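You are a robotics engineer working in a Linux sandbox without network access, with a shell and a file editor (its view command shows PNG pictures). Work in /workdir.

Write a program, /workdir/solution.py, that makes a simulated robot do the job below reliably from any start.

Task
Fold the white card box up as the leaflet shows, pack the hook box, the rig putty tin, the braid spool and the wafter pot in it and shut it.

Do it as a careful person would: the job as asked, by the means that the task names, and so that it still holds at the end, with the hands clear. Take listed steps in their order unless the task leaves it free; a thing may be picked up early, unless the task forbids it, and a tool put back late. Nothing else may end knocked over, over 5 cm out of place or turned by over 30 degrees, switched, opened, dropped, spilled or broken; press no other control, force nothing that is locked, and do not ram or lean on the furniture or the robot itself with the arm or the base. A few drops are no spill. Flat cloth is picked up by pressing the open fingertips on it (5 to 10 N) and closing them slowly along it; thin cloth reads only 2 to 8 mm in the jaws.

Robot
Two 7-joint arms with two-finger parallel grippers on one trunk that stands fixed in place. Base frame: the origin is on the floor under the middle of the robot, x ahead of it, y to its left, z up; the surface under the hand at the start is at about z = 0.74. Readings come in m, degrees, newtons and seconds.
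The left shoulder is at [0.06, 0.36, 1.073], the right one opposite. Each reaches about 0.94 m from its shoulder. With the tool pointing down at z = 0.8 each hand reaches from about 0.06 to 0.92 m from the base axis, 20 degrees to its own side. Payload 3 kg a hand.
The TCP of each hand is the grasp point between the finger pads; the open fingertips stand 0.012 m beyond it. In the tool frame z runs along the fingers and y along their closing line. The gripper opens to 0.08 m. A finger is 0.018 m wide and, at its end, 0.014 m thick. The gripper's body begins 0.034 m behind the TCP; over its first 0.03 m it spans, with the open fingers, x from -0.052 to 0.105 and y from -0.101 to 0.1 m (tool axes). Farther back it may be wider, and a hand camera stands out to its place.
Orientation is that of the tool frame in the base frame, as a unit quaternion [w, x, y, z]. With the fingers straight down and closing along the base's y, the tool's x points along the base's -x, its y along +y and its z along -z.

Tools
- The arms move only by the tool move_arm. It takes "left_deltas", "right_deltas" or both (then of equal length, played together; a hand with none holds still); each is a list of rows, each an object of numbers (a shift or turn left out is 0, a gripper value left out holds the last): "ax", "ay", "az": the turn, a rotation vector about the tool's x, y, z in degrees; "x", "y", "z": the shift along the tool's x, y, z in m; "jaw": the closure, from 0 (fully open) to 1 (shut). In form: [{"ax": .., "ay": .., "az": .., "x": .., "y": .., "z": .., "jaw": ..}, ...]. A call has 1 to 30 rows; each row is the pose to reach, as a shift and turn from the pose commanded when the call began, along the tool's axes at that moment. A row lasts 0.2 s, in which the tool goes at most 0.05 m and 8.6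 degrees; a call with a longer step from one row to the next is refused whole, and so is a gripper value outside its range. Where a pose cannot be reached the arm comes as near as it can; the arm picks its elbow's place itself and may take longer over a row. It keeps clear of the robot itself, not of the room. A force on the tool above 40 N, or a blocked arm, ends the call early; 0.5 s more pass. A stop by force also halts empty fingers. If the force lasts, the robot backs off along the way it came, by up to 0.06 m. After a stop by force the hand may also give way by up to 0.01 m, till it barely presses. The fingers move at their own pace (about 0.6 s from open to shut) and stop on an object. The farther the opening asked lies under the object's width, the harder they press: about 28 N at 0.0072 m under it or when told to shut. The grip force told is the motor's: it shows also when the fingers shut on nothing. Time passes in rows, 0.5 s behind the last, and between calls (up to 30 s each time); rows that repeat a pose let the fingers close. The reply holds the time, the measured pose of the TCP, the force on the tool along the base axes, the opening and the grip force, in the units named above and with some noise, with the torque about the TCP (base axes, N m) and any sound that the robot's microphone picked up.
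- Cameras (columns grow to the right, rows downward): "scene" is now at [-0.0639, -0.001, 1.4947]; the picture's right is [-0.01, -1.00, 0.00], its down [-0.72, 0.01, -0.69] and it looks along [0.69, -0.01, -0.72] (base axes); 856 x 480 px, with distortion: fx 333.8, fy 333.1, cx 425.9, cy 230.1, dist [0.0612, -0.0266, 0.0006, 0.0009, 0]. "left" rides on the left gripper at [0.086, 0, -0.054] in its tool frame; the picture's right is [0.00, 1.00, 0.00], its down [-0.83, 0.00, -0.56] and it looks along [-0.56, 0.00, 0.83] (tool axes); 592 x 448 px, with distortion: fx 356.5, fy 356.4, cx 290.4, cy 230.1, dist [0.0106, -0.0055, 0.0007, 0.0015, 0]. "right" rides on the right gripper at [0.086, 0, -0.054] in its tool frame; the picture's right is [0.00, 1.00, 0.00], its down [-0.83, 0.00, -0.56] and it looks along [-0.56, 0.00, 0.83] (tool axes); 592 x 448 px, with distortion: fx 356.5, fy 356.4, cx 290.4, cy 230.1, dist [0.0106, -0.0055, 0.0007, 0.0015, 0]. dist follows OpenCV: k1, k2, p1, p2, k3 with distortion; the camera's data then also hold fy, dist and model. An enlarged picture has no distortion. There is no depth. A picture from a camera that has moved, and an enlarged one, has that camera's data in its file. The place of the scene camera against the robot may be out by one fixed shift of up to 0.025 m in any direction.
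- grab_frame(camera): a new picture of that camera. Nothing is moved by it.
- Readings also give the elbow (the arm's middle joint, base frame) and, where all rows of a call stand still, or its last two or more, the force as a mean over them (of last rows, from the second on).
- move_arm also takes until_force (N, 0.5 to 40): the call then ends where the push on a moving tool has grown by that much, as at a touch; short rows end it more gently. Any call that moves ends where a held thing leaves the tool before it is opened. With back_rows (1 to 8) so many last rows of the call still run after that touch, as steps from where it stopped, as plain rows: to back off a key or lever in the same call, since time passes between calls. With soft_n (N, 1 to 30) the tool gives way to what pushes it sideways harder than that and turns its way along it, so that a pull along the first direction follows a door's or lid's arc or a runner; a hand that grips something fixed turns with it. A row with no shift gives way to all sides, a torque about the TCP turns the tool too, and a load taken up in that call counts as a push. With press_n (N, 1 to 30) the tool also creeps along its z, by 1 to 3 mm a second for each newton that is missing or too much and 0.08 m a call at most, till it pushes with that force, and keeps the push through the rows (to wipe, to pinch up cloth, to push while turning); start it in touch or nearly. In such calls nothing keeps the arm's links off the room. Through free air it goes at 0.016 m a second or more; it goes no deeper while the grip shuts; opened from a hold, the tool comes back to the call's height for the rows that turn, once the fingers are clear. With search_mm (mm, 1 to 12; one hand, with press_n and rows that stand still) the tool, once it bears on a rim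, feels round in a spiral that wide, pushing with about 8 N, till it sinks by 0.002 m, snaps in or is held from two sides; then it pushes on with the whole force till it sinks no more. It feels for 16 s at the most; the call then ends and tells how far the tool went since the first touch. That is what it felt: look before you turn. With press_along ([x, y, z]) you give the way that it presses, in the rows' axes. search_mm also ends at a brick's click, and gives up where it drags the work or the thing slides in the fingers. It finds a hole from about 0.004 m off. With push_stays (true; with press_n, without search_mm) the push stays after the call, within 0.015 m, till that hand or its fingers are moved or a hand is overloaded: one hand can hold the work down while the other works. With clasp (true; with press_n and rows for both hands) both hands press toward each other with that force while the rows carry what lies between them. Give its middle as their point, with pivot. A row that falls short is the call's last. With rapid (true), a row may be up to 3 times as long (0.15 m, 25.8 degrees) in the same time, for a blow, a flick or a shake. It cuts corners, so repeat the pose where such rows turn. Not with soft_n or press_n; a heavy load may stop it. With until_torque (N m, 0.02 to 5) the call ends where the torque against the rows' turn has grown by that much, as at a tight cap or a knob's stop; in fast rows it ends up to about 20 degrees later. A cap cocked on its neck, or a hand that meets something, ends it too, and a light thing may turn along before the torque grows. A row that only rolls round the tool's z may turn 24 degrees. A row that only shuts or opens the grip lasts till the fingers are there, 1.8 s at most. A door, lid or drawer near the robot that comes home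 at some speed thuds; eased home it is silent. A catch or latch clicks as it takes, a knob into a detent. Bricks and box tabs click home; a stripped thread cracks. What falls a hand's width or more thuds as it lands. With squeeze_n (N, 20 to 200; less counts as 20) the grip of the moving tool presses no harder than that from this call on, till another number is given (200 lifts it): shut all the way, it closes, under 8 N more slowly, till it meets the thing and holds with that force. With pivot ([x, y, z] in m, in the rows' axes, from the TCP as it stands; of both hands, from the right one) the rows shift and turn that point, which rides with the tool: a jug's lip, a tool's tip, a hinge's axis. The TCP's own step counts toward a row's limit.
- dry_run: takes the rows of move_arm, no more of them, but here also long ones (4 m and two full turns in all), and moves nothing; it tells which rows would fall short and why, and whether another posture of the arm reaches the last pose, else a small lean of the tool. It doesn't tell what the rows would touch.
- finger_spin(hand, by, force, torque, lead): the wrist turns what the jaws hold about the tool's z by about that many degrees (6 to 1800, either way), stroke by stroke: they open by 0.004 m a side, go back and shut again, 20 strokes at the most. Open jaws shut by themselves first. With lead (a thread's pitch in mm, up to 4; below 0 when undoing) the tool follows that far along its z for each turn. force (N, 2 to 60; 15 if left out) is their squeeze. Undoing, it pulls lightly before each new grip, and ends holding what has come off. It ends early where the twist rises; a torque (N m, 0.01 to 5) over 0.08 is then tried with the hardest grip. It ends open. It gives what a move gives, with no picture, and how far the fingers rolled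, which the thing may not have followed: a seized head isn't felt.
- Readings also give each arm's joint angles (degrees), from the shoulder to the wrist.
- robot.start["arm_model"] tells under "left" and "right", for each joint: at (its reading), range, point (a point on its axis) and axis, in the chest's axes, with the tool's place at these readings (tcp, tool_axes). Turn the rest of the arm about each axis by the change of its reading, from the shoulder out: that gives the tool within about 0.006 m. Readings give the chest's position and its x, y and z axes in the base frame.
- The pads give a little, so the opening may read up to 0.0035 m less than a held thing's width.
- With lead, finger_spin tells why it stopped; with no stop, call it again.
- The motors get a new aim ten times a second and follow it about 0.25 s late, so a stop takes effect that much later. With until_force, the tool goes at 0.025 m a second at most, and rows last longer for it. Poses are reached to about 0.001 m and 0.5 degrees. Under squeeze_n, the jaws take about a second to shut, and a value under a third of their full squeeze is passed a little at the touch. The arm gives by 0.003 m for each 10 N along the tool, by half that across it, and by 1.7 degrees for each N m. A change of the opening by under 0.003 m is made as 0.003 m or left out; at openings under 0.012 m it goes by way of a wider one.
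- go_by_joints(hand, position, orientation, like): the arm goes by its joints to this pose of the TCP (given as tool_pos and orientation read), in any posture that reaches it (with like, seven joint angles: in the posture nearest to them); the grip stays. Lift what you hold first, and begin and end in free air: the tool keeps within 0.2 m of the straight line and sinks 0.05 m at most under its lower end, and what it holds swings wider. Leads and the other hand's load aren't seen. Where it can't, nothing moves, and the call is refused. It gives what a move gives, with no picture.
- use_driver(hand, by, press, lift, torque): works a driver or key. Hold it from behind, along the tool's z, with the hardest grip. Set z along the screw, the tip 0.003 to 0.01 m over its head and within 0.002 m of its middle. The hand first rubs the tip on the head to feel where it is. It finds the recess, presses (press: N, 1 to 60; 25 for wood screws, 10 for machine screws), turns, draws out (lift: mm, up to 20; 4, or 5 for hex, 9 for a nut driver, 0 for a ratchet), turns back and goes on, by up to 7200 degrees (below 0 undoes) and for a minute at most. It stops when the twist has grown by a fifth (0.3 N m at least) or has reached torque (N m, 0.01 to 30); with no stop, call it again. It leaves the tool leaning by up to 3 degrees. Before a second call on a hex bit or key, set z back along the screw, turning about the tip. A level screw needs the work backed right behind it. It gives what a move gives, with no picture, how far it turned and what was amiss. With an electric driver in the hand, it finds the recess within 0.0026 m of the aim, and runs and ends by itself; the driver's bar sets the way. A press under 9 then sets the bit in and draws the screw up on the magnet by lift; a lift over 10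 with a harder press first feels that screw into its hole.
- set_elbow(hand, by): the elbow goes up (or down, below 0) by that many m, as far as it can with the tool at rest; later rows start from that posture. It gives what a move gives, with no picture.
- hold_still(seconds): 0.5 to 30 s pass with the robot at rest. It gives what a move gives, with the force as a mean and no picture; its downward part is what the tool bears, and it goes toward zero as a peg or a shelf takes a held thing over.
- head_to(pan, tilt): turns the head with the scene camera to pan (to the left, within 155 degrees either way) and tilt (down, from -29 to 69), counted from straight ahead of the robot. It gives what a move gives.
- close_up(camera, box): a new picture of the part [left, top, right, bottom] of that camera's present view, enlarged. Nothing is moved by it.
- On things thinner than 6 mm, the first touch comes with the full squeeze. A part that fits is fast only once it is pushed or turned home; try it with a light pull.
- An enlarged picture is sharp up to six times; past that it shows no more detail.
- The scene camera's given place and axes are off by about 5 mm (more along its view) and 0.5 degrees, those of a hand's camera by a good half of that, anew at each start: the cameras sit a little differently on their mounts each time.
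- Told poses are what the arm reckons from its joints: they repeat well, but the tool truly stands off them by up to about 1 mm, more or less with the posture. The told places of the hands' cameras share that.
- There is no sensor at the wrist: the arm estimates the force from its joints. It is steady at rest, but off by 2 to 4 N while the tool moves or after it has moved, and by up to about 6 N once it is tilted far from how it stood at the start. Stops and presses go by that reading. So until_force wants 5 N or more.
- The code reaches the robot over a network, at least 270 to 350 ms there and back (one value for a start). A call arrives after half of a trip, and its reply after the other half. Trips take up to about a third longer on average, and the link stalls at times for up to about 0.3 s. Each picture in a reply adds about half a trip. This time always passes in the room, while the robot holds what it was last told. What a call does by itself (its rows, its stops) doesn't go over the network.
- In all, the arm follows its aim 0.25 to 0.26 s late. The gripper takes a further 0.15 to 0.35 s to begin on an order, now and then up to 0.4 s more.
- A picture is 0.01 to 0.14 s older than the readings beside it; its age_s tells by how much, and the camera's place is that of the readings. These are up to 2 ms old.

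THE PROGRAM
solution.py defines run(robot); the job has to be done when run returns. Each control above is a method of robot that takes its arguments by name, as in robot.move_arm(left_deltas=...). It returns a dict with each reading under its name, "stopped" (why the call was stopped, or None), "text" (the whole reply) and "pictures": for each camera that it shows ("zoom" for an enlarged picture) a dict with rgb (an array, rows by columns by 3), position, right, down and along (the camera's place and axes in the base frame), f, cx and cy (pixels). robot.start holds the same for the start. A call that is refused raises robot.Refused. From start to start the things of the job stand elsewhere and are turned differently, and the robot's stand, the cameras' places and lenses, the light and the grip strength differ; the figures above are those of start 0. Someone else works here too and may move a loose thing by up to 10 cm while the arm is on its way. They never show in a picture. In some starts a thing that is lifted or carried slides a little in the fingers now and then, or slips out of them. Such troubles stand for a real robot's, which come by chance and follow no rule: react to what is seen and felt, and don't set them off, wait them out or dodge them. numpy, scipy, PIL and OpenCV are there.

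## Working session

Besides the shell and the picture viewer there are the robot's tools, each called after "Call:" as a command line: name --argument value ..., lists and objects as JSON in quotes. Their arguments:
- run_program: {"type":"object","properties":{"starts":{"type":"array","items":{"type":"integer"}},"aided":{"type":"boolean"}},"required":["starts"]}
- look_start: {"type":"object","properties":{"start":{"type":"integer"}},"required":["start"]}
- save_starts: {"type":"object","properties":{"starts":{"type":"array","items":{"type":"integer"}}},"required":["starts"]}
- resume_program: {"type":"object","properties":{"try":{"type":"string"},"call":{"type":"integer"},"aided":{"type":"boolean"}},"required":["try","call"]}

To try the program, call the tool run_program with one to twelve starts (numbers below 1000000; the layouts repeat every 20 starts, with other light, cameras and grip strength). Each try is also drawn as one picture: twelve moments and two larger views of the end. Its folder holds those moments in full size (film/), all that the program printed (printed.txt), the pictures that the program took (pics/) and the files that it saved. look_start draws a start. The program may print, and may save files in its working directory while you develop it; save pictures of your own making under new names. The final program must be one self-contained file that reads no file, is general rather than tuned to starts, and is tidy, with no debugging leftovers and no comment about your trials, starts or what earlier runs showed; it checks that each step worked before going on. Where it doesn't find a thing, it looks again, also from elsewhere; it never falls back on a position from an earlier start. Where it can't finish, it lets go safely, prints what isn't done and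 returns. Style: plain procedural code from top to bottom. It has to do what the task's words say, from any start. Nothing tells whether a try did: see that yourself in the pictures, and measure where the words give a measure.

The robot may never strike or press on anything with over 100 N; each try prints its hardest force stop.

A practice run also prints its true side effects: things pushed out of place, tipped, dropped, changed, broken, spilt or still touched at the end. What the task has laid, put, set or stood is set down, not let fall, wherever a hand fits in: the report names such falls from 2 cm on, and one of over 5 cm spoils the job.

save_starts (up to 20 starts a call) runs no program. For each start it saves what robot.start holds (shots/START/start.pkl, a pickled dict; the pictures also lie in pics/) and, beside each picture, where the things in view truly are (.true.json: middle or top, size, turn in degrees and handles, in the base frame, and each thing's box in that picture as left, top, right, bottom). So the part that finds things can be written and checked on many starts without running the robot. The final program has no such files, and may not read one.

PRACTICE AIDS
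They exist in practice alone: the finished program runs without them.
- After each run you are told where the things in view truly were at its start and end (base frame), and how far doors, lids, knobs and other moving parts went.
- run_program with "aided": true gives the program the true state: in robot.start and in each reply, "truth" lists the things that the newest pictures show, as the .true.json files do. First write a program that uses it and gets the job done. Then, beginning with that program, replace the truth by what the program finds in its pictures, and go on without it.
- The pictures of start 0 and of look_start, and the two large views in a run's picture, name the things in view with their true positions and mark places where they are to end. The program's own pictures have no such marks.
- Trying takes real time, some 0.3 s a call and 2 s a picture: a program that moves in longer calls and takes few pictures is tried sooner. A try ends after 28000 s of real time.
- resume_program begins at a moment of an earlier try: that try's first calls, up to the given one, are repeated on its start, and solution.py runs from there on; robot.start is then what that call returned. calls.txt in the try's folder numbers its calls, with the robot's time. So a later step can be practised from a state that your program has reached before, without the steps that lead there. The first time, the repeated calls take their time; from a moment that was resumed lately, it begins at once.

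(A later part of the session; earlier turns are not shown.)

```bash
cd /workdir/src; ls -la; cat all.sh; wc -l *.py; diff -r /tmp/src_v14 . | head -300
```

```text
total 108
drwxr-xr-x 2 agent agent  4096 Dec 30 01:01 .
drwxr-xr-x 8 agent agent  4096 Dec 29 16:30 ..
-rw-r--r-- 1 agent agent  3607 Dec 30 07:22 a_head.py
-rwxr-xr-x 1 agent agent   137 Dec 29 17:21 all.sh
-rw-r--r-- 1 agent agent  5386 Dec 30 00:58 b_move.py
-rw-r--r-- 1 agent agent  4053 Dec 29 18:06 c_model.py
-rw-r--r-- 1 agent agent  7908 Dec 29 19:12 d_see.py
-rw-r--r-- 1 agent agent 25467 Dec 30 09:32 e_items.py
-rw-r--r-- 1 agent agent   377 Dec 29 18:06 ed.py
-rw-r--r-- 1 agent agent 15444 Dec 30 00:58 f_fold.py
-rw-r--r-- 1 agent agent  3211 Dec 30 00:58 g_run.py
-rwxr-xr-x 1 agent agent   127 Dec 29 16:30 mk.sh
-rw-r--r-- 1 agent agent   759 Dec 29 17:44 res.py
-rw-r--r-- 1 agent agent  1788 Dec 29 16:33 x_collect.py
-rw-r--r-- 1 agent agent  5166 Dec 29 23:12 x_debug.py
#!/bin/bash
cd /workdir/src; ./mk.sh a_head.py b_move.py c_model.py d_see.py e_items.py f_fold.py g_run.py "$@"; python3 ../dev/names.py
   97 a_head.py
  133 b_move.py
   78 c_model.py
  163 d_see.py
  533 e_items.py
    6 ed.py
  359 f_fold.py
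   81 g_run.py
   11 res.py
   29 x_collect.py
   93 x_debug.py
 1583 total
diff -r /tmp/src_v14/a_head.py ./a_head.py
22a23
> HAND_CAMERA = np.array([86, 0, -54])
diff -r /tmp/src_v14/e_items.py ./e_items.py
88a89,98
> def colour_patch(view, item, height):
>     """The area and the middle of the largest patch of an item's colour, if that is at this height."""
>     cells = grid(steps(S.edge - 20, 1000, 2), steps(*S.ends, 2), height)
>     colour = item_colour(view, item, cells) * in_view(view, project(view, cells))
>     amount = cv2.boxFilter(colour, -1, (31, 31), normalize=False, borderType=cv2.BORDER_CONSTANT) * 4
>     peak = cells.reshape(-1, 3)[cv2.GaussianBlur(amount, (0, 0), 3).argmax()]
>     near = (abs(cells - peak) < 45).all(axis=2)
>     return amount.max(), np.average(cells[near], axis=0, weights=colour[near] + 1e-6)
> 
> 
90,94c100,102
<     """The place and yaw of an item whose foot is at one of these heights, or None."""
<     cells = grid(steps(S.edge - 20, 1000, 2), steps(*S.ends, 2), floors[0] + item.height)
<     amount = cv2.boxFilter(item_colour(view, item, cells) * in_view(view, project(view, cells)), -1, (31, 31),
<                            normalize=False, borderType=cv2.BORDER_CONSTANT) * 4
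<     if amount.max() < item.least_area:
---
>     """The place and yaw of an item that lies flat with its foot at one of these heights, or None."""
>     area, (x, y, _) = colour_patch(view, item, floors[0] + item.height)
>     if area < item.least_area:
96d103
<     x, y, _ = cells.reshape(-1, 3)[cv2.GaussianBlur(amount, (0, 0), 3).argmax()]
119a127,136
> def find_roughly(views, item):
>     """Takes an item whose shape cannot be made out to be where its colour shows most."""
>     area, middle = max((colour_patch(view, item, 30) for view in views), key=lambda patch: patch[0])
>     if area < item.least_area:
>         raise Trouble(f'the {item.name} is nowhere to be seen')
>     item.place, item.yaw = middle * [1, 1, 0], S.place[2]
>     if S.locked and in_tray(middle):
>         item.place = on_table(np.clip(in_box(middle), (-78, -68, 25), (78, 68, 25)))  # it may lie on the others
> 
> 
169c186,187
<     if find_item(whole_table(), item):
---
>     views = [whole_table()]
>     if find_item(views[0], item):
175,177c193,196
<             seen = find_item(grab(hand), item)
<             if seen:
<                 break
---
>             views.append(grab(hand))
>             if find_item(views[-1], item):
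>                 park(hand)
>                 return
179,181c198
<         if seen:
<             return
<     raise Trouble(f'the {item.name} is nowhere to be seen')
---
>     find_roughly(views, item)
293,294c310,311
<     ways = product([hand for hand in SIDE if item.place[1] * SIDE[hand] > -90],
<                    range(0, 360, 15 if item.label else 90), (False, True), {item.place[2] > 0, True})
---
>     hands = [S.front] if item.place[2] else [hand for hand in SIDE if item.place[1] * SIDE[hand] > -90]
>     ways = product(hands, range(0, 360, 15 if item.label else 90), (False, True), {item.place[2] > 0, True})
339a357,384
> def lay_flat(item):
>     """Takes an item that leans or stands on edge to a free spot, and tips it over there."""
>     hand, aslant = plan_grip(item, None).hand, pointing(U, -20)
>     travel({hand: (item.place + 200 * Z - aslant @ HAND_CAMERA, aslant, 80)}, S.overhead)
>     find_roughly([grab(hand)], item)
>     park(hand)
>     grip = plan_grip(item, None)
>     hand, axes = grip.hand, grip.axes
>     travel({hand: tip_at(item.place + 85 * Z, axes, grip.gap)}, S.overhead)
>     with suppress(Trouble):
>         go(hand, [tip_at(np.append(item.place[:2], 15), axes)], 5, until_force=7)
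>     set_gap(hand, 0)
>     if opening(hand) < 12:
>         raise Trouble(f'the jaws missed the {item.name}')
>     # an item that is held by its faces falls along the closing line, any other across it
>     along = unit(axes[:, int(opening(hand) < 33)] * [1, 1, 0])
>     spot = free_spot(item, grip)
>     travel({hand: tip_at(spot + 60 * Z, axes)}, 105)
>     with suppress(Trouble):
>         go(hand, [tip_at(spot + 7 * Z, axes)], 5, until_force=7)
>     item.place = spot
>     set_gap(hand, 80)
>     go(hand, [tip_at(spot + 75 * Z, axes), tip_at(spot + 75 * Z - 50 * along, axes, 0)], 10)
>     # the fingertips rise as they push, or the item would only slide
>     go(hand, [tip_at(spot + ahead * along + height * Z, axes) for ahead, height in ((-50, 10), (-38, 10), (22, 62))],
>        4, until_force=14)
> 
> 
343c388
<     for _ in range(6):
---
>     for _ in range(4):
359c404
<         if grip.hand != hand:
---
>         if not alike(grip, rough):
362c407,409
<         raise Trouble(f'the {item.name} does not stay put')
---
>         park()
>         lay_flat(item)
>         raise Trouble(f'the {item.name} did not lie flat')
```

```bash
cd /workdir/src; cat a_head.py b_move.py
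```

```text
"""Folds the card mailer box, packs the four tackle items into it and shuts it.

Lengths are in mm and angles in degrees.  Table coordinates are the robot's base
axes with z = 0 on the table top.  Box coordinates have their origin under the
middle of the box's base, u toward the robot, v toward the lid and z up.
"""
from contextlib import suppress
from itertools import product
from types import SimpleNamespace

import cv2
import numpy as np
from scipy.optimize import least_squares
from scipy.spatial.transform import Rotation

TABLE = np.array([0, 0, 740.0])
U, V, Z = np.eye(3)
SIDE = {'left': 1, 'right': -1}
HOME_JOINTS = [-92.2, 41.8, 88.7, 144.1, -57.5, 52.2, -50.1]
FINGER_END = 12      # how far the fingertips stand beyond the TCP
FINGER_HALF = 8.6    # half the width of a fingertip
FINGER_THICK = 13.3
HAND_CAMERA = np.array([86, 0, -54])
PATIENCE = 3000      # seconds after which no further attempt is begun

# An item's colour is given as seen from the table's: a range of directions in the
# plane of (log red/green, log blue/green), and how far off it lies at least.
ITEMS = [
    SimpleNamespace(name='hook box', width=50, length=70, height=18, label=0, hues=(-85, 25), vivid=0.18,
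                    least_area=700, slot=(37, 39)),
    SimpleNamespace(name='rig putty tin', width=40, length=60, height=18, label=0, hues=(153, 227), vivid=0.33,
                    least_area=500, slot=(36, -39)),
    SimpleNamespace(name='braid spool', width=54, length=54, height=18, label=19, hues=(83, 150), vivid=0.5,
                    least_area=300, slot=(-35, -38)),
    SimpleNamespace(name='wafter pot', width=52, length=52, height=26, label=23, hues=(12, 77), vivid=0.3,
                    least_area=80, slot=(-36, 38)),
]

S = SimpleNamespace()  # the robot, its last reply and what is known of the scene


class Trouble(Exception):
    """A move or a check did not go as planned."""


# ---------------------------------------------------------------- geometry

def cos_sin(angle):
    return np.cos(np.radians(angle)), np.sin(np.radians(angle))


def unit(vector):
    return np.asarray(vector, float) / np.linalg.norm(vector)


def turned(axis, angle):
    return Rotation.from_rotvec(unit(axis) * angle, degrees=True).as_matrix()


def steps(first, last, size):
    return np.linspace(first, last, int(np.ceil(abs(last - first) / size)) + 1)


def beyond(polygon, point):
    """How far a point lies outside a polygon, seen from above."""
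    return -cv2.pointPolygonTest(np.float32([corner[:2] for corner in polygon]), tuple(point[:2]), True)


def box_axes(heading):
    """The axes u, v, z as columns, for a box whose lid points along the heading."""
    c, s = cos_sin(heading)
    return np.array([[-s * S.lid_side, c, 0], [c * S.lid_side, s, 0], [0, 0, 1]])


def on_table(point):
    return np.append(S.place[:2], 0) + box_axes(S.place[2]) @ point


def in_box(point):
    return box_axes(S.place[2]).T @ (point - np.append(S.place[:2], 0))


def pointing(camera, lean=0, toward=None):
    """Tool axes with the fingers down and the hand camera on the given side.

    The wrist leans toward the camera's side, or toward another given one."""
    x = unit(camera)
    upright = np.stack([x, np.cross(x, Z), -Z], axis=1)
    return turned(np.cross(Z, x if toward is None else toward), lean) @ upright


def at(point, axes, gap=None, touch=(0, 0, FINGER_END)):
    """The pose that puts the tool's point `touch` at a point, all in box coordinates."""
    tool = box_axes(S.place[2]) @ axes
    return on_table(point) - tool @ touch, tool @ np.diag([1, -S.lid_side, 1]), gap


# ---------------------------------------------------------------- moving the arms
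# A pose is (position, tool axes, gap between the jaws or None to keep it).

def measured(hand):
    w, x, y, z = S.reply[hand + '_orientation']
    position = np.array(S.reply[hand + '_tool_pos']) * 1000 - TABLE
    return position, Rotation.from_quat([x, y, z, w]).as_matrix(), None


def opening(hand):
    return S.reply[hand + '_opening'] * 1000


def force(hand):
    return np.array(S.reply[hand + '_wrist_force'])


def off_aim(hand):
    return np.linalg.norm(measured(hand)[0] - S.aim[hand][0])


def wait(seconds):
    S.reply = S.robot.hold_still(seconds=seconds)


def subdivide(start, way, step, turn=8):
    path = []
    for end in way:
        shift = end[0] - start[0]
        spin = Rotation.from_matrix(start[1].T @ end[1]).as_rotvec()
        count = max(1, int(np.ceil(max(np.linalg.norm(shift) / step,
                                       np.degrees(np.linalg.norm(spin)) / turn) - 1e-6)))
        for part in np.arange(1, count + 1) / count:
            axes = start[1] @ Rotation.from_rotvec(spin * part).as_matrix()
            path.append((start[0] + shift * part, axes, end[2]))
        start = end
    return path


def as_rows(hand, path):
    origin, axes, _ = S.aim[hand]
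    rows = []
    for position, tool, gap in path:
        shift = axes.T @ (position - origin) / 1000
        spin = Rotation.from_matrix(axes.T @ tool).as_rotvec(degrees=True)
        row = dict(zip(('x', 'y', 'z', 'ax', 'ay', 'az'), map(float, (*shift, *spin))))
        if gap is not None:
            row['jaw'] = float(np.clip(1 - gap / 80, 0, 1))
        rows.append(row)
    return rows


def move(ways, step=30, **options):
    """Takes each given hand through its list of poses, by at most `step` a row."""
    paths = {hand: subdivide(S.aim[hand], way, step) for hand, way in ways.items()}
    length = max(map(len, paths.values()))
    for first in range(0, length, 30):
        parts = {hand: (path + path[-1:] * (length - len(path)))[first:first + 30]
                 for hand, path in paths.items()}
        S.reply = S.robot.move_arm(
            **{hand + '_deltas': as_rows(hand, part) for hand, part in parts.items()}, **options)
        S.clicks += S.reply['text'].count('click')
        S.aim.update({hand: part[-1] for hand, part in parts.items()})
        if S.reply['stopped']:
            S.aim = {hand: measured(hand) for hand in SIDE}
            raise Trouble(S.reply['stopped'])
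        for hand in parts:
            if off_aim(hand) > (3 if hand + ' hand out of reach' in S.reply['text'] else 20):
                S.aim[hand] = measured(hand)
                raise Trouble(f'the {hand} hand fell short of its aim')


def go(hand, way, step=30, **options):
    move({hand: way}, step, **options)


def shifted(hand, shift, gap=None):
    return S.aim[hand][0] + shift, S.aim[hand][1], gap


def set_gap(hand, gap):
    go(hand, [shifted(hand, 0, gap)] * 5)


def wrist_turn(hand, axes):
    """The camera's bearing, counted so that it never passes the wrist's stop."""
    bearing = np.degrees(np.arctan2(axes[1, 0], axes[0, 0]))
    return SIDE[hand] * ((SIDE[hand] * bearing + 115) % 360 - 115)


def travel(goals, height=110):
    """Takes hands up, across with the fingertips at the height, and down to their goals."""
    up, across = {}, {}
    for hand, (position, axes, gap) in goals.items():
        start, start_axes, _ = S.aim[hand]
        first, last = (np.append(p[:2], max(p[2], height + FINGER_END)) for p in (start, position))
        a, b = wrist_turn(hand, start_axes), wrist_turn(hand, axes)
        halfway = ((first + last) / 2, pointing((*cos_sin((a + b) / 2), 0)), gap)
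        up[hand] = [(first, start_axes, None)] * 2
        across[hand] = [halfway] * bool(abs(a - b) > 100) + [(last, axes, gap)]
    move({hand: up[hand] + across[hand] for hand in goals}, 40)
    if any(goal[0][2] < S.aim[hand][0][2] for hand, goal in goals.items()):
        move({hand: [goal] for hand, goal in goals.items()}, 10)


def go_by_joints(hand, position, axes):
    x, y, z, w = Rotation.from_matrix(axes).as_quat().tolist()
    S.reply = S.robot.go_by_joints(hand=hand, position=((position + TABLE) / 1000).tolist(),
                                   orientation=[w, x, y, z], like=HOME_JOINTS)
    S.aim[hand] = position, axes, None
    if S.reply['stopped']:
        S.aim = {hand: measured(hand) for hand in SIDE}
        raise Trouble(S.reply['stopped'])


def park(*hands):
    """Takes hands out of the scene camera's view of the box, into the home posture."""
    homes = {hand: (np.array([500, 360 * SIDE[hand], S.overhead + FINGER_END]), pointing(V * SIDE[hand]), 80)
             for hand in hands or SIDE}
    try:
        travel(homes, S.overhead)
    except Trouble:
        # an arm that cannot go straight home is taken there by its joints, high above everything
        for hand, (position, axes, _) in homes.items():
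            with suppress(Trouble):
                go(hand, [shifted(hand, (340 - S.aim[hand][0][2]) * Z)])
            go_by_joints(hand, np.append(position[:2], 340), axes)
        travel(homes, S.overhead)
    for hand, (position, axes, _) in homes.items():
        if np.abs(np.subtract(S.reply[hand + '_joint angles'], HOME_JOINTS)).max() > 6 or off_aim(hand) > 2:
            go_by_joints(hand, position, axes)
```

```bash
cd /workdir/src; cat e_items.py
```

```text
# ---------------------------------------------------------------- seeing the bench and the items

def learn_wood(view):
    """Notes the table's colour in this camera, from around the flat blank."""
    around = grid(steps(-40, 190, 6), steps(-300, 460, 6)) * [-1, 1, 1]
    pixels = project(view, around @ box_axes(S.place[2]).T + on_table((0, 0, 0)))
    bare = in_view(view, pixels) & (shows_white(view, pixels) == 0)
    S.wood[view.camera] = np.median(sample(view.hue, pixels)[bare], axis=0)


def map_bench(view):
    """Finds the table's near and side edges, and the ground that the leaflet covers."""
    xs, ys = steps(280, 1150, 3), steps(-840, 840, 3)
    pixels = project(view, grid(xs, ys))
    hue = cv2.GaussianBlur(sample(view.hue, pixels), (0, 0), 1) - S.wood['scene']
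    card = cv2.dilate(shows_white(view, pixels), np.ones((7, 7))) > 0
    wood = (np.linalg.norm(hue, axis=2) < 0.12) & in_view(view, pixels)
    share = wood[:, abs(ys) < 450].sum(axis=1) / (~card[:, abs(ys) < 450]).sum(axis=1)
    rim = xs[np.argmax(cv2.blur(share, (1, 7)).ravel() > 0.6)]
    S.edge = rim + 36 * (rim - view.position[0]) / view.position[2]  # the top's near face is wood, too
    across = cv2.blur((wood | card)[(xs > S.edge) & (xs < S.edge + 450)].mean(axis=0), (1, 15)).ravel()
    S.ends = ys[across > 0.6][[0, -1]]

    light = sample(view.light, pixels)
    pale = (hue[..., 1] - hue[..., 0] > 0.15) & (light > np.median(light[wood]) - 0.2) & ~card
    pale &= (xs[:, None] > S.edge + 250) & (ys > S.ends[0] + 30) & (ys < S.ends[1] - 30)
    pale = cv2.morphologyEx(pale.astype(np.uint8), cv2.MORPH_OPEN, np.ones((4, 4)))
    pale = cv2.morphologyEx(pale, cv2.MORPH_CLOSE, np.ones((5, 5)))
    outlines = cv2.findContours(pale, cv2.RETR_EXTERNAL, cv2.CHAIN_APPROX_SIMPLE)[0]
    if not outlines:
        raise Trouble('the leaflet is not in view')
    columns, rows = cv2.convexHull(max(outlines, key=cv2.contourArea))[:, 0].T
    S.leaflet = np.c_[xs[rows], ys[columns]]


def item_colour(view, item, cells):
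    """1 where these cells of the table show the item's colour."""
    pixels = project(view, cells)
    hue = sample(view.hue, pixels) - S.wood[view.camera]
    direction = (np.degrees(np.arctan2(hue[..., 1], hue[..., 0])) + 110) % 360 - 110
    on_top = (cells[..., 0] > S.edge - 20) & (cells[..., 1] > S.ends[0] + 10) & (cells[..., 1] < S.ends[1] - 10)
    return ((np.linalg.norm(hue, axis=2) > item.vivid) & (direction > item.hues[0]) & (direction < item.hues[1])
            & on_top).astype(np.float32)


def footprint(item, yaw, inset=0):
    if item.label:
        return np.array([cos_sin(angle) for angle in range(0, 360, 15)]) * (item.width / 2 - inset)
    corners = np.array([(1, 1), (1, -1), (-1, -1), (-1, 1)]) * (item.length / 2 - inset, item.width / 2 - inset)
    return corners @ turned(Z, yaw)[:2, :2].T


def silhouette(item, yaw, foot):
    """What an item's colour covers in a top view, if its foot shows so far aside."""
    corners = footprint(item, yaw, 1.5)
    points = np.r_[corners + 0.03 * foot, corners + (0.45 if item.label else 0.9) * foot][:, ::-1] + 70
    return cv2.fillConvexPoly(np.zeros((141, 141), np.uint8), cv2.convexHull((points * 16).astype(np.int32)), 1, 8, 4)


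def match_shapes(image, foot, shapes, blur):
    """For each shape that suits a top view round this point: how well, the place and the yaw."""
    near = grid(steps(-50, 50, 1), steps(-50, 50, 1)).reshape(-1, 3)
    matches = []
    for yaw, shape in shapes.items():
        pattern = shape.astype(np.float32)
        pattern = cv2.GaussianBlur(pattern, (0, 0), 1) - cv2.GaussianBlur(pattern, (0, 0), blur)
        score = cv2.matchTemplate(image, pattern * 2 / abs(pattern).sum(), cv2.TM_CCORR)
        if score.max() > 0.5:
            matches.append((score.max(), foot + near[score.argmax()], yaw))
    return matches


def match_label(view, item, foot):
    """A round item shows best by the rim of its white label."""
    pixels = project(view, grid(steps(-120, 120, 1), steps(-120, 120, 1), item.height) + foot)
    image = sample(view.light, pixels)
    image = np.clip((image - cv2.GaussianBlur(image, (0, 0), 2.5)) / 0.15, -0.6, 0.6) * in_view(view, pixels, 8)
    return match_shapes(image, foot, {0: cv2.circle(np.zeros((141, 141), np.uint8), (70, 70), item.label, 1, -1)}, 2)


def match_colour(view, item, foot):
    cells = grid(steps(-120, 120, 1), steps(-120, 120, 1), item.height) + foot
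    image = cv2.morphologyEx(item_colour(view, item, cells), cv2.MORPH_CLOSE, np.ones((5, 5)))
    sight = viewpoint(view)[0] - foot
    yaws = [0] if item.label else range(0, 180, 2)
    return match_shapes(image, foot, {yaw: silhouette(item, yaw, sight[:2] * item.height / sight[2]) for yaw in yaws}, 4)


def colour_patch(view, item, height):
    """The area and the middle of the largest patch of an item's colour, if that is at this height."""
    cells = grid(steps(S.edge - 20, 1000, 2), steps(*S.ends, 2), height)
    colour = item_colour(view, item, cells) * in_view(view, project(view, cells))
    amount = cv2.boxFilter(colour, -1, (31, 31), normalize=False, borderType=cv2.BORDER_CONSTANT) * 4
    peak = cells.reshape(-1, 3)[cv2.GaussianBlur(amount, (0, 0), 3).argmax()]
    near = (abs(cells - peak) < 45).all(axis=2)
    return amount.max(), np.average(cells[near], axis=0, weights=colour[near] + 1e-6)


def locate(view, item, floors):
    """The place and yaw of an item that lies flat with its foot at one of these heights, or None."""
    area, (x, y, _) = colour_patch(view, item, floors[0] + item.height)
    if area < item.least_area:
        return None
    for method in [match_label] * bool(item.label) + [match_colour]:
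        matches = [match for floor in floors for match in method(view, item, np.array([x, y, floor]))]
        if matches:
            return max(matches, key=lambda match: match[0] - 0.005 * match[1][2])[1:]
    return None


def in_tray(point):
    return (abs(in_box(point)[:2]) < 92).all()


def find_item(view, item):
    """Updates an item's place from the picture, and says whether it was seen."""
    found = locate(view, item, [item.place[2]])
    if S.locked and in_tray(found[0] if found else item.place):
        # one that has fallen into the box may lie on the others
        found = locate(view, item, [3] if view.camera == 'scene' else [3, 9, 15, 21, 29]) or found
    if found:
        item.place, item.yaw = found
        item.place[2] = max(item.place[2], 3) * in_tray(item.place)
    return bool(found)


def find_roughly(views, item):
    """Takes an item whose shape cannot be made out to be where its colour shows most."""
    area, middle = max((colour_patch(view, item, 30) for view in views), key=lambda patch: patch[0])
    if area < item.least_area:
        raise Trouble(f'the {item.name} is nowhere to be seen')
    item.place, item.yaw = middle * [1, 1, 0], S.place[2]
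    if S.locked and in_tray(middle):
        item.place = on_table(np.clip(in_box(middle), (-78, -68, 25), (78, 68, 25)))  # it may lie on the others


# ---------------------------------------------------------------- keeping track of the scene

def whole_table():
    """A picture of the whole table, with the hands drawn out of the way."""
    move({hand: [(np.array([380, 550 * SIDE[hand], 210]), pointing(V * SIDE[hand]), 80)] for hand in SIDE}, 40)
    view = enlarge(np.array([620, 0, 0]), 1700)
    park()
    return view


def survey():
    """Finds the blank, uses it to learn how the cameras sit, and maps the bench."""
    for tilt in (46, 52, 40):
        S.reply = S.robot.head_to(pan=0, tilt=tilt)
        S.scene, S.mount['scene'] = grab('scene'), np.zeros(6)
        wide = whole_table()
        S.place, S.lid_side = np.array([600.0, 0, -90]), -1
        search(wide, [turn + flip for turn in range(-48, 49, 3) for flip in (0, 180)])
        S.lid_side = int(np.sign(S.place[2]))
        close = enlarge(on_table((0, 70, 0)), 780)
        fit([close], cameras=['scene'], radii=(12, 8, 4, 2))
        if support(close, PANELS, 1.4).mean() > 0.6:
            break
    else:
        raise Trouble('the flat box is not in view')
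    S.back, S.front = ('left', 'right')[::S.lid_side]
    seen_at, views = S.place.copy(), []
    for camera, u, v in ((V, 0, 30), (U, 30, 0)):
        travel({S.front: at((u, -130 - v, 190), pointing(camera * [1, -1, 1]), 80),
                S.back: at((u, 240 + v, 190), pointing(camera), 80)}, 190)
        views += [grab(S.front), grab(S.back)]
    park()
    search(views[0], [0])
    fit(views, radii=(14,))
    fit(views, cameras=list(SIDE), radii=(14, 10, 6, 4))
    S.mount['scene'][:3] += close.axes @ np.append(S.place[:2] - seen_at[:2], 0)
    fit(views + [close], cameras=list(S.mount), radii=(8, 4, 2, 2))
    if min(support(view, PANELS, 2.8).mean() for view in views + [close]) < 0.6:
        raise Trouble('the cameras disagree on where the flat box lies')
    for view in views + [wide]:
        learn_wood(view)
    map_bench(wide)
    for item in ITEMS:
        if not find_item(wide, item):
            hunt(item)


def hunt(item):
    """Looks for an item all over the table, in the end with the hands' cameras."""
    views = [whole_table()]
    if find_item(views[0], item):
        return
    for hand in SIDE:
        mirror = np.array([1, SIDE[hand], 1])
        for x, y, camera in ((600, 330, -U), (700, 420, V), (S.edge + 120, 420, V), (S.edge + 120, 100, V)):
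            travel({hand: (np.array([x, y, 300]) * mirror, pointing(camera * mirror), 80)}, 280)
            views.append(grab(hand))
            if find_item(views[-1], item):
                park(hand)
                return
        park(hand)
    find_roughly(views, item)


def read_box(guesses):
    """Fits the box to a new picture; returns how well that went, the picture, the place and the folds."""
    view = enlarge(on_table((0, 80, 50)), 780)
    fit([view], radii=(10, 6, 3))
    for ranges in guesses:
        if not S.locked.keys() & ranges:
            scan(view, ranges, 2 * len(ranges))
    loose = [hinge for hinge in PANELS if S.fold[hinge] and hinge not in S.locked
             and len(expected_edges(view, with_offspring(hinge))[0]) > 15]
    for hinge in loose:
        scan(view, {hinge: (S.fold[hinge] - 8, S.fold[hinge] + 8)}, 1)
    fit([view], loose, radii=(4, 3, 2))
    return support(view, PANELS, 1.4).mean(), view, S.place, dict(S.fold)


def look(*guesses):
    """Updates the box's place and folds, and the loose items near it.

    Each guess gives ranges of angles for hinges that may have moved far."""
    if S.reply['time'] > PATIENCE:
        raise Trouble('too many attempts have failed')
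    believed = dict(S.fold)
    halfway = {hinge: np.mean(span) for ranges in guesses for hinge, span in ranges.items()}
    readings = [read_box(guesses)]
    for folds in (believed, {**believed, **halfway, **S.locked}):
        quality = max(reading[0] for reading in readings)
        if quality < 0.85:
            S.fold = dict(folds)
            search(whole_table() if quality < 0.6 else enlarge(np.array([620, 0, 0]), 1400), range(-40, 41, 4))
            readings.append(read_box(guesses))
    quality, view, S.place, S.fold = max(readings, key=lambda reading: reading[0])
    if quality < 0.6:
        raise Trouble('the box cannot be made out')
    for item in ITEMS:
        if not item.packed:
            find_item(view, item)
    return view


def confirm(view, least=0.5):
    """Makes sure, with a picture from a hand, that the box is still where it was last seen."""
    if support(view, PANELS, 7).mean() < least:
        raise Trouble('the box is not where it was')


# ---------------------------------------------------------------- handling the items

def tip_at(point, axes, gap=None):
    return point - axes[:, 2] * FINGER_END, axes, gap


def radius_of(item):
    return item.width / 2 if item.label else np.hypot(item.width, item.length) / 2


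def to_shoulder(hand, point):
    return (np.array([60, 360 * SIDE[hand], 0]) - point) * [1, 1, 0]


def box_area(first, last):
    return [on_table((u, v, 0)) for u, v in ((100, first), (100, last), (-100, last), (-100, first))]


def hand_room(point, axes, high):
    """How far a hand with its fingertips at this point stays from the leaflet and the standing box.

    A hand that is high clears the walls, though not the lid."""
    obstacles = [S.leaflet] + [box_area(150 if high else -95, 330)] * (S.fold['side', -1] > 30)
    body = np.array([(x, y, -60) for x, y in ((108, 20), (108, -20), (33, 102), (33, -102), (-33, 102),
                                              (-33, -102), (-55, 0))]) @ axes.T + point
    return min(beyond(obstacle, corner) for obstacle in obstacles for corner in body)


def finger_room(item, axes, gap):
    """How far the open fingers stay from the other items and from the box."""
    corners = [item.place + axes @ (x, y * (gap / 2 + out), 0)
               for x in (-FINGER_HALF, FINGER_HALF) for y in (-1, 1) for out in (0, FINGER_THICK)]
    obstacles = [other.place[:2] + footprint(other, other.yaw) for other in ITEMS
                 if other is not item and other.place[2] + other.height > item.place[2] + 5]
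    if item.place[2]:
        walls = min(min((93, 83) - abs(in_box(corner)[:2])) for corner in corners)
    else:
        walls = min(beyond(box_area(-95, 330), corner) for corner in corners)
    return min([walls] + [beyond(obstacle, corner) for obstacle in obstacles for corner in corners])


def rate_grip(item, hand, turn, narrow, high):
    """A way to take an item, with its cost: the hand, its axes, gap and height, and the width that it holds."""
    camera, back = np.array([*cos_sin(item.yaw + turn), 0]), to_shoulder(hand, item.place)
    width = item.width if item.label or turn % 180 == 0 else item.length
    gap = width + 10 if narrow else 80
    too_far = max(np.linalg.norm(back) - 775, 0)
    lean = np.degrees(np.arcsin(np.clip(too_far / (230 * camera @ unit(back) + 1e-6), -1, 1)))
    axes = pointing(camera, np.clip(lean, -35, 15))
    fingers, wrist = finger_room(item, axes, gap), wrist_turn(hand, axes) * SIDE[hand]
    room = min(hand_room(item.place, axes, high), fingers + 10)
    cost = (10 * max(20 - room, 0) + 0.3 * abs(wrist - 100) + 5 * max(-40 - wrist, 0) + 2 * abs(lean)
            + 40 * narrow + 80 * high + 150 * (width > item.width) + 300 * (not -35 <= lean <= 15))
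    return SimpleNamespace(hand=hand, axes=axes, gap=gap, width=width, high=high, cost=cost, fits=fingers > 2,
                           height=max(7, 11 * high - item.place[2]), packable=width == item.width and abs(lean) < 3,
                           easy=room > 4 and wrist > -40 and -25 < lean < 15)


def alike(grip, other):
    return other is not None and grip.hand == other.hand and grip.axes[:, 0] @ other.axes[:, 0] > 0.85


def plan_grip(item, earlier):
    """The best way to take an item; one like the earlier plan is preferred."""
    hands = [S.front] if item.place[2] else [hand for hand in SIDE if item.place[1] * SIDE[hand] > -90]
    ways = product(hands, range(0, 360, 15 if item.label else 90), (False, True), {item.place[2] > 0, True})
    return min((rate_grip(item, *way) for way in ways), key=lambda grip: grip.cost - 30 * alike(grip, earlier))


def stays_put(item, hand, tolerance):
    """Looks at an item from a hand above it, and says whether it is still where it was thought to be."""
    before = item.place
    if not find_item(grab(hand), item):
        park(hand)
        hunt(item)
        return False
    return np.linalg.norm(item.place - before) < tolerance


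def space_at(item, hand, point):
    """How well an item at this point would lie for a hand: its tightest margin."""
    box = cv2.convexHull(np.float32(rim_points(PANELS)[0][:, :2]))[:, 0]
    return min([beyond(S.leaflet, point), beyond(box, point), 890 - np.linalg.norm(to_shoulder(hand, point)),
                70 + min(point[0] - S.edge, point[1] - S.ends[0], S.ends[1] - point[1])]
               + [np.linalg.norm(point - other.place) for other in ITEMS if other is not item])


def slide_out(item):
    """Slides an item to where it is easier to take, with the fingertips pressed on its top."""
    hand = 'left' if item.place[1] > 0 else 'right'
    back = to_shoulder(hand, item.place)
    lean = np.degrees(np.arcsin(np.clip((np.linalg.norm(back) - 760) / 230, 0, 0.75)))
    shift = max((70 * np.array([*cos_sin(angle), 0]) for angle in range(0, 360, 20)),
                key=lambda shift: sum(space_at(item, hand, item.place + shift * part) for part in (0.3, 0.6, 1)))
    bearings = sorted(range(0, 181 if lean < 28 else 46, 15), key=lambda bearing: abs(bearing - 100))
    axes = max((pointing((*cos_sin(bearing * SIDE[hand]), 0), lean, back) for bearing in bearings),
               key=lambda axes: min(25, *(hand_room(item.place + shift * part, axes, True) for part in (0, 1))))
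    touch = axes @ (np.array([-FINGER_HALF, -FINGER_THICK, 0]) * np.sign(np.round(axes[2], 2)) + FINGER_END * Z)
    park()
    travel({hand: tip_at(item.place + 85 * Z, axes, 80)}, S.overhead)
    if stays_put(item, hand, 12):
        top = item.place + item.height * Z - touch
        set_gap(hand, 0)
        go(hand, [(top + 8 * Z, axes, None)], 10, until_force=14)
        go(hand, [(top - 2.5 * Z, axes, None), (top - 2.5 * Z + shift, axes, None)], 3)
        go(hand, [shifted(hand, 40 * Z)], 10)
        item.place = item.place + shift
    park(hand)
    find_item(enlarge(item.place, 780), item)


def lay_flat(item):
    """Takes an item that leans or stands on edge to a free spot, and tips it over there."""
    hand, aslant = plan_grip(item, None).hand, pointing(U, -20)
    travel({hand: (item.place + 200 * Z - aslant @ HAND_CAMERA, aslant, 80)}, S.overhead)
    find_roughly([grab(hand)], item)
    park(hand)
    grip = plan_grip(item, None)
    hand, axes = grip.hand, grip.axes
    travel({hand: tip_at(item.place + 85 * Z, axes, grip.gap)}, S.overhead)
    with suppress(Trouble):
        go(hand, [tip_at(np.append(item.place[:2], 15), axes)], 5, until_force=7)
    set_gap(hand, 0)
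    if opening(hand) < 12:
        raise Trouble(f'the jaws missed the {item.name}')
    # an item that is held by its faces falls along the closing line, any other across it
    along = unit(axes[:, int(opening(hand) < 33)] * [1, 1, 0])
    spot = free_spot(item, grip)
    travel({hand: tip_at(spot + 60 * Z, axes)}, 105)
    with suppress(Trouble):
        go(hand, [tip_at(spot + 7 * Z, axes)], 5, until_force=7)
    item.place = spot
    set_gap(hand, 80)
    go(hand, [tip_at(spot + 75 * Z, axes), tip_at(spot + 75 * Z - 50 * along, axes, 0)], 10)
    # the fingertips rise as they push, or the item would only slide
    go(hand, [tip_at(spot + ahead * along + height * Z, axes) for ahead, height in ((-50, 10), (-38, 10), (22, 62))],
       4, until_force=14)


def pick_up(item):
    """Takes an item, with looks at it on the way down, and returns the grip."""
    grip = plan_grip(item, None)
    for _ in range(4):
        for _ in range(2):
            if not grip.easy and not item.place[2]:
                slide_out(item)
                grip = plan_grip(item, None)
        rough, hand = grip, grip.hand
        travel({hand: tip_at(item.place + 85 * Z, grip.axes, grip.gap)}, S.overhead)
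        steady = stays_put(item, hand, 12)
        grip, aim = plan_grip(item, rough), item.place
        if steady and alike(grip, rough):
            if aim[2] and not grip.fits:
                raise Trouble(f'there is no room for the fingers beside the {item.name}')
            go(hand, [tip_at(aim + (item.height + 8) * Z, grip.axes, grip.gap)], 15, until_force=14)
            if stays_put(item, hand, 7):
                break
            grip = plan_grip(item, grip)
        if not alike(grip, rough):
            park(hand)
    else:
        park()
        lay_flat(item)
        raise Trouble(f'the {item.name} did not lie flat')
    go(hand, [tip_at(aim + grip.height * Z, grip.axes)], 5, until_force=14)
    set_gap(hand, 0)
    check_hold(grip)
    return grip


def check_hold(grip):
    if not grip.width - 6 < opening(grip.hand) < grip.width + 4:
        raise Trouble('the item is not properly in the jaws')


def set_down(item, grip, point):
    """Lowers the held item onto a point below it, lets go and says whether it then stands there."""
    hand, axes = grip.hand, S.aim[grip.hand][1]
    check_hold(grip)
    go(hand, [tip_at(point + 22 * Z, axes)], 5, until_force=14)
    go(hand, [tip_at(point + grip.height * Z, axes)] * 2, 3)
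    set_gap(hand, min(opening(hand) + 7, 80))
    go(hand, [shifted(hand, 70 * Z)], 10)
    item.place = point
    return find_item(grab(hand), item) and np.linalg.norm(item.place - point) < 20


def work_place(y=0, inset=97):
    """The box's place square to the robot, so far in from the table's edge and toward the front hand."""
    return np.array([S.edge + inset, -y * S.lid_side, 90 * S.lid_side])


def first_place():
    """Where folding begins: on a distant table, so far aside that the front hand reaches beyond the box."""
    return work_place(np.interp(S.edge, (480, 520), (0, 80)))


def in_the_way(point, radius):
    """Whether a thing here would meet the box on its way to the work place, or the hands that fold it."""
    front_end = -110 if S.fold['inner'] > 45 else -220
    areas = [(work_place(), 185, -265, 405), (first_place(), 185, -265, 0)]
    areas += [(place, 162, front_end, 375) for place in np.linspace(S.place, first_place(), 12)]
    for place, half, low, high in areas:
        u, v, _ = box_axes(place[2]).T @ (point - np.append(place[:2], 0))
        if abs(u) < half + radius and low - radius < v < high + radius:
            return True
    return False


def free_spot(item, grip):
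    """The nearest place on the table where a held item is out of the way and easy to take again."""
    spots = grid(steps(S.edge + 65, 820, 15), steps(S.ends[0] + 55, S.ends[1] - 55, 15)).reshape(-1, 3)
    room = min(10, hand_room(item.place, grip.axes, grip.high) - 1)
    for spot in sorted(spots, key=lambda spot: np.linalg.norm(spot - item.place)):
        if (spot[1] * SIDE[grip.hand] > 100 and 350 < np.linalg.norm(to_shoulder(grip.hand, spot)) < 740
                and all(np.linalg.norm(spot - other.place) > 105 for other in ITEMS if other is not item)
                and beyond(S.leaflet, spot) > 125 and not in_the_way(spot, radius_of(item) + 18)
                and all(hand_room(point, grip.axes, grip.high) > room for point in np.linspace(item.place, spot, 8))):
            return spot
    raise Trouble(f'there is no free place for the {item.name}')


def put_aside(item, grip):
    spot, height = free_spot(item, grip), grip.height + (65 if grip.high else 35)
    travel({grip.hand: tip_at(spot + height * Z, grip.axes)}, height)
    set_down(item, grip, spot)


def clear_way():
    """Puts aside every item that lies where the box is going to be folded."""
    for _ in range(8):
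        blocking = [item for item in ITEMS if not item.packed and in_the_way(item.place, radius_of(item))]
        if not blocking:
            return
        item = max(blocking, key=lambda item: abs(item.place[1]))
        try:
            put_aside(item, pick_up(item))
        except Trouble as trouble:
            back_off(trouble)
        park()
        look()
    raise Trouble('the bench could not be cleared')


def put_in(item):
    """Takes an item to its place in the box; one that lies awkwardly is only put down handier."""
    grip = pick_up(item)
    if not grip.packable:
        put_aside(item, grip)
        return
    hand, v = grip.hand, in_box(item.place)[1]
    level, above = pointing(V * SIDE[hand] * S.lid_side), (*item.slot, 65 + grip.height)
    if v > 120:
        # round the far side of the raised lid, so that nothing is carried above it
        way = [(-160, max(v, 400) if v > 330 else v, 135)] + [(-160, 280, 135)] * bool(v > 280) + [(-160, 130, 85)]
        travel({hand: at(way[0], level)}, 135)
        go(hand, [at(point, level) for point in way[1:] + [above]])
    else:
        travel({hand: at(above, level)}, above[2])
    view = grab(hand)
    confirm(view, 0.3)
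    found = locate(view, item, [65])
    slid = in_box(found[0])[1] - item.slot[1] if found else 0
    slid = np.clip(slid - np.clip(slid, -2, 2), -15, 15)
    item.packed = set_down(item, grip, on_table((item.slot[0], item.slot[1] - slid, 3)))


def leave_in(item):
    """Accepts an item where it lies in the box, and gives its place to the one that it displaces."""
    displaced = min((other for other in ITEMS if not other.packed),
                    key=lambda other: np.linalg.norm(in_box(item.place)[:2] - other.slot))
    item.slot, displaced.slot, item.packed = displaced.slot, item.slot, True


def back_off(trouble):
    """After trouble: sets down what is held, lets go and draws the hands back along their fingers."""
    print('Backing off:', trouble)
    for hand in SIDE:
        if S.reply[hand + '_gripper_force'] > 10 and opening(hand) > 30:
            with suppress(Trouble):
                go(hand, [shifted(hand, (5 + FINGER_END - S.aim[hand][0][2]) * Z)], 5, until_force=7)
        if S.aim[hand][0][2] < 140 or opening(hand) < 14:
            with suppress(Trouble):
                set_gap(hand, min(max(opening(hand) + 10, 24), 80))
            with suppress(Trouble):
                go(hand, [shifted(hand, -40 * S.aim[hand][1][:, 2])], 10)
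```

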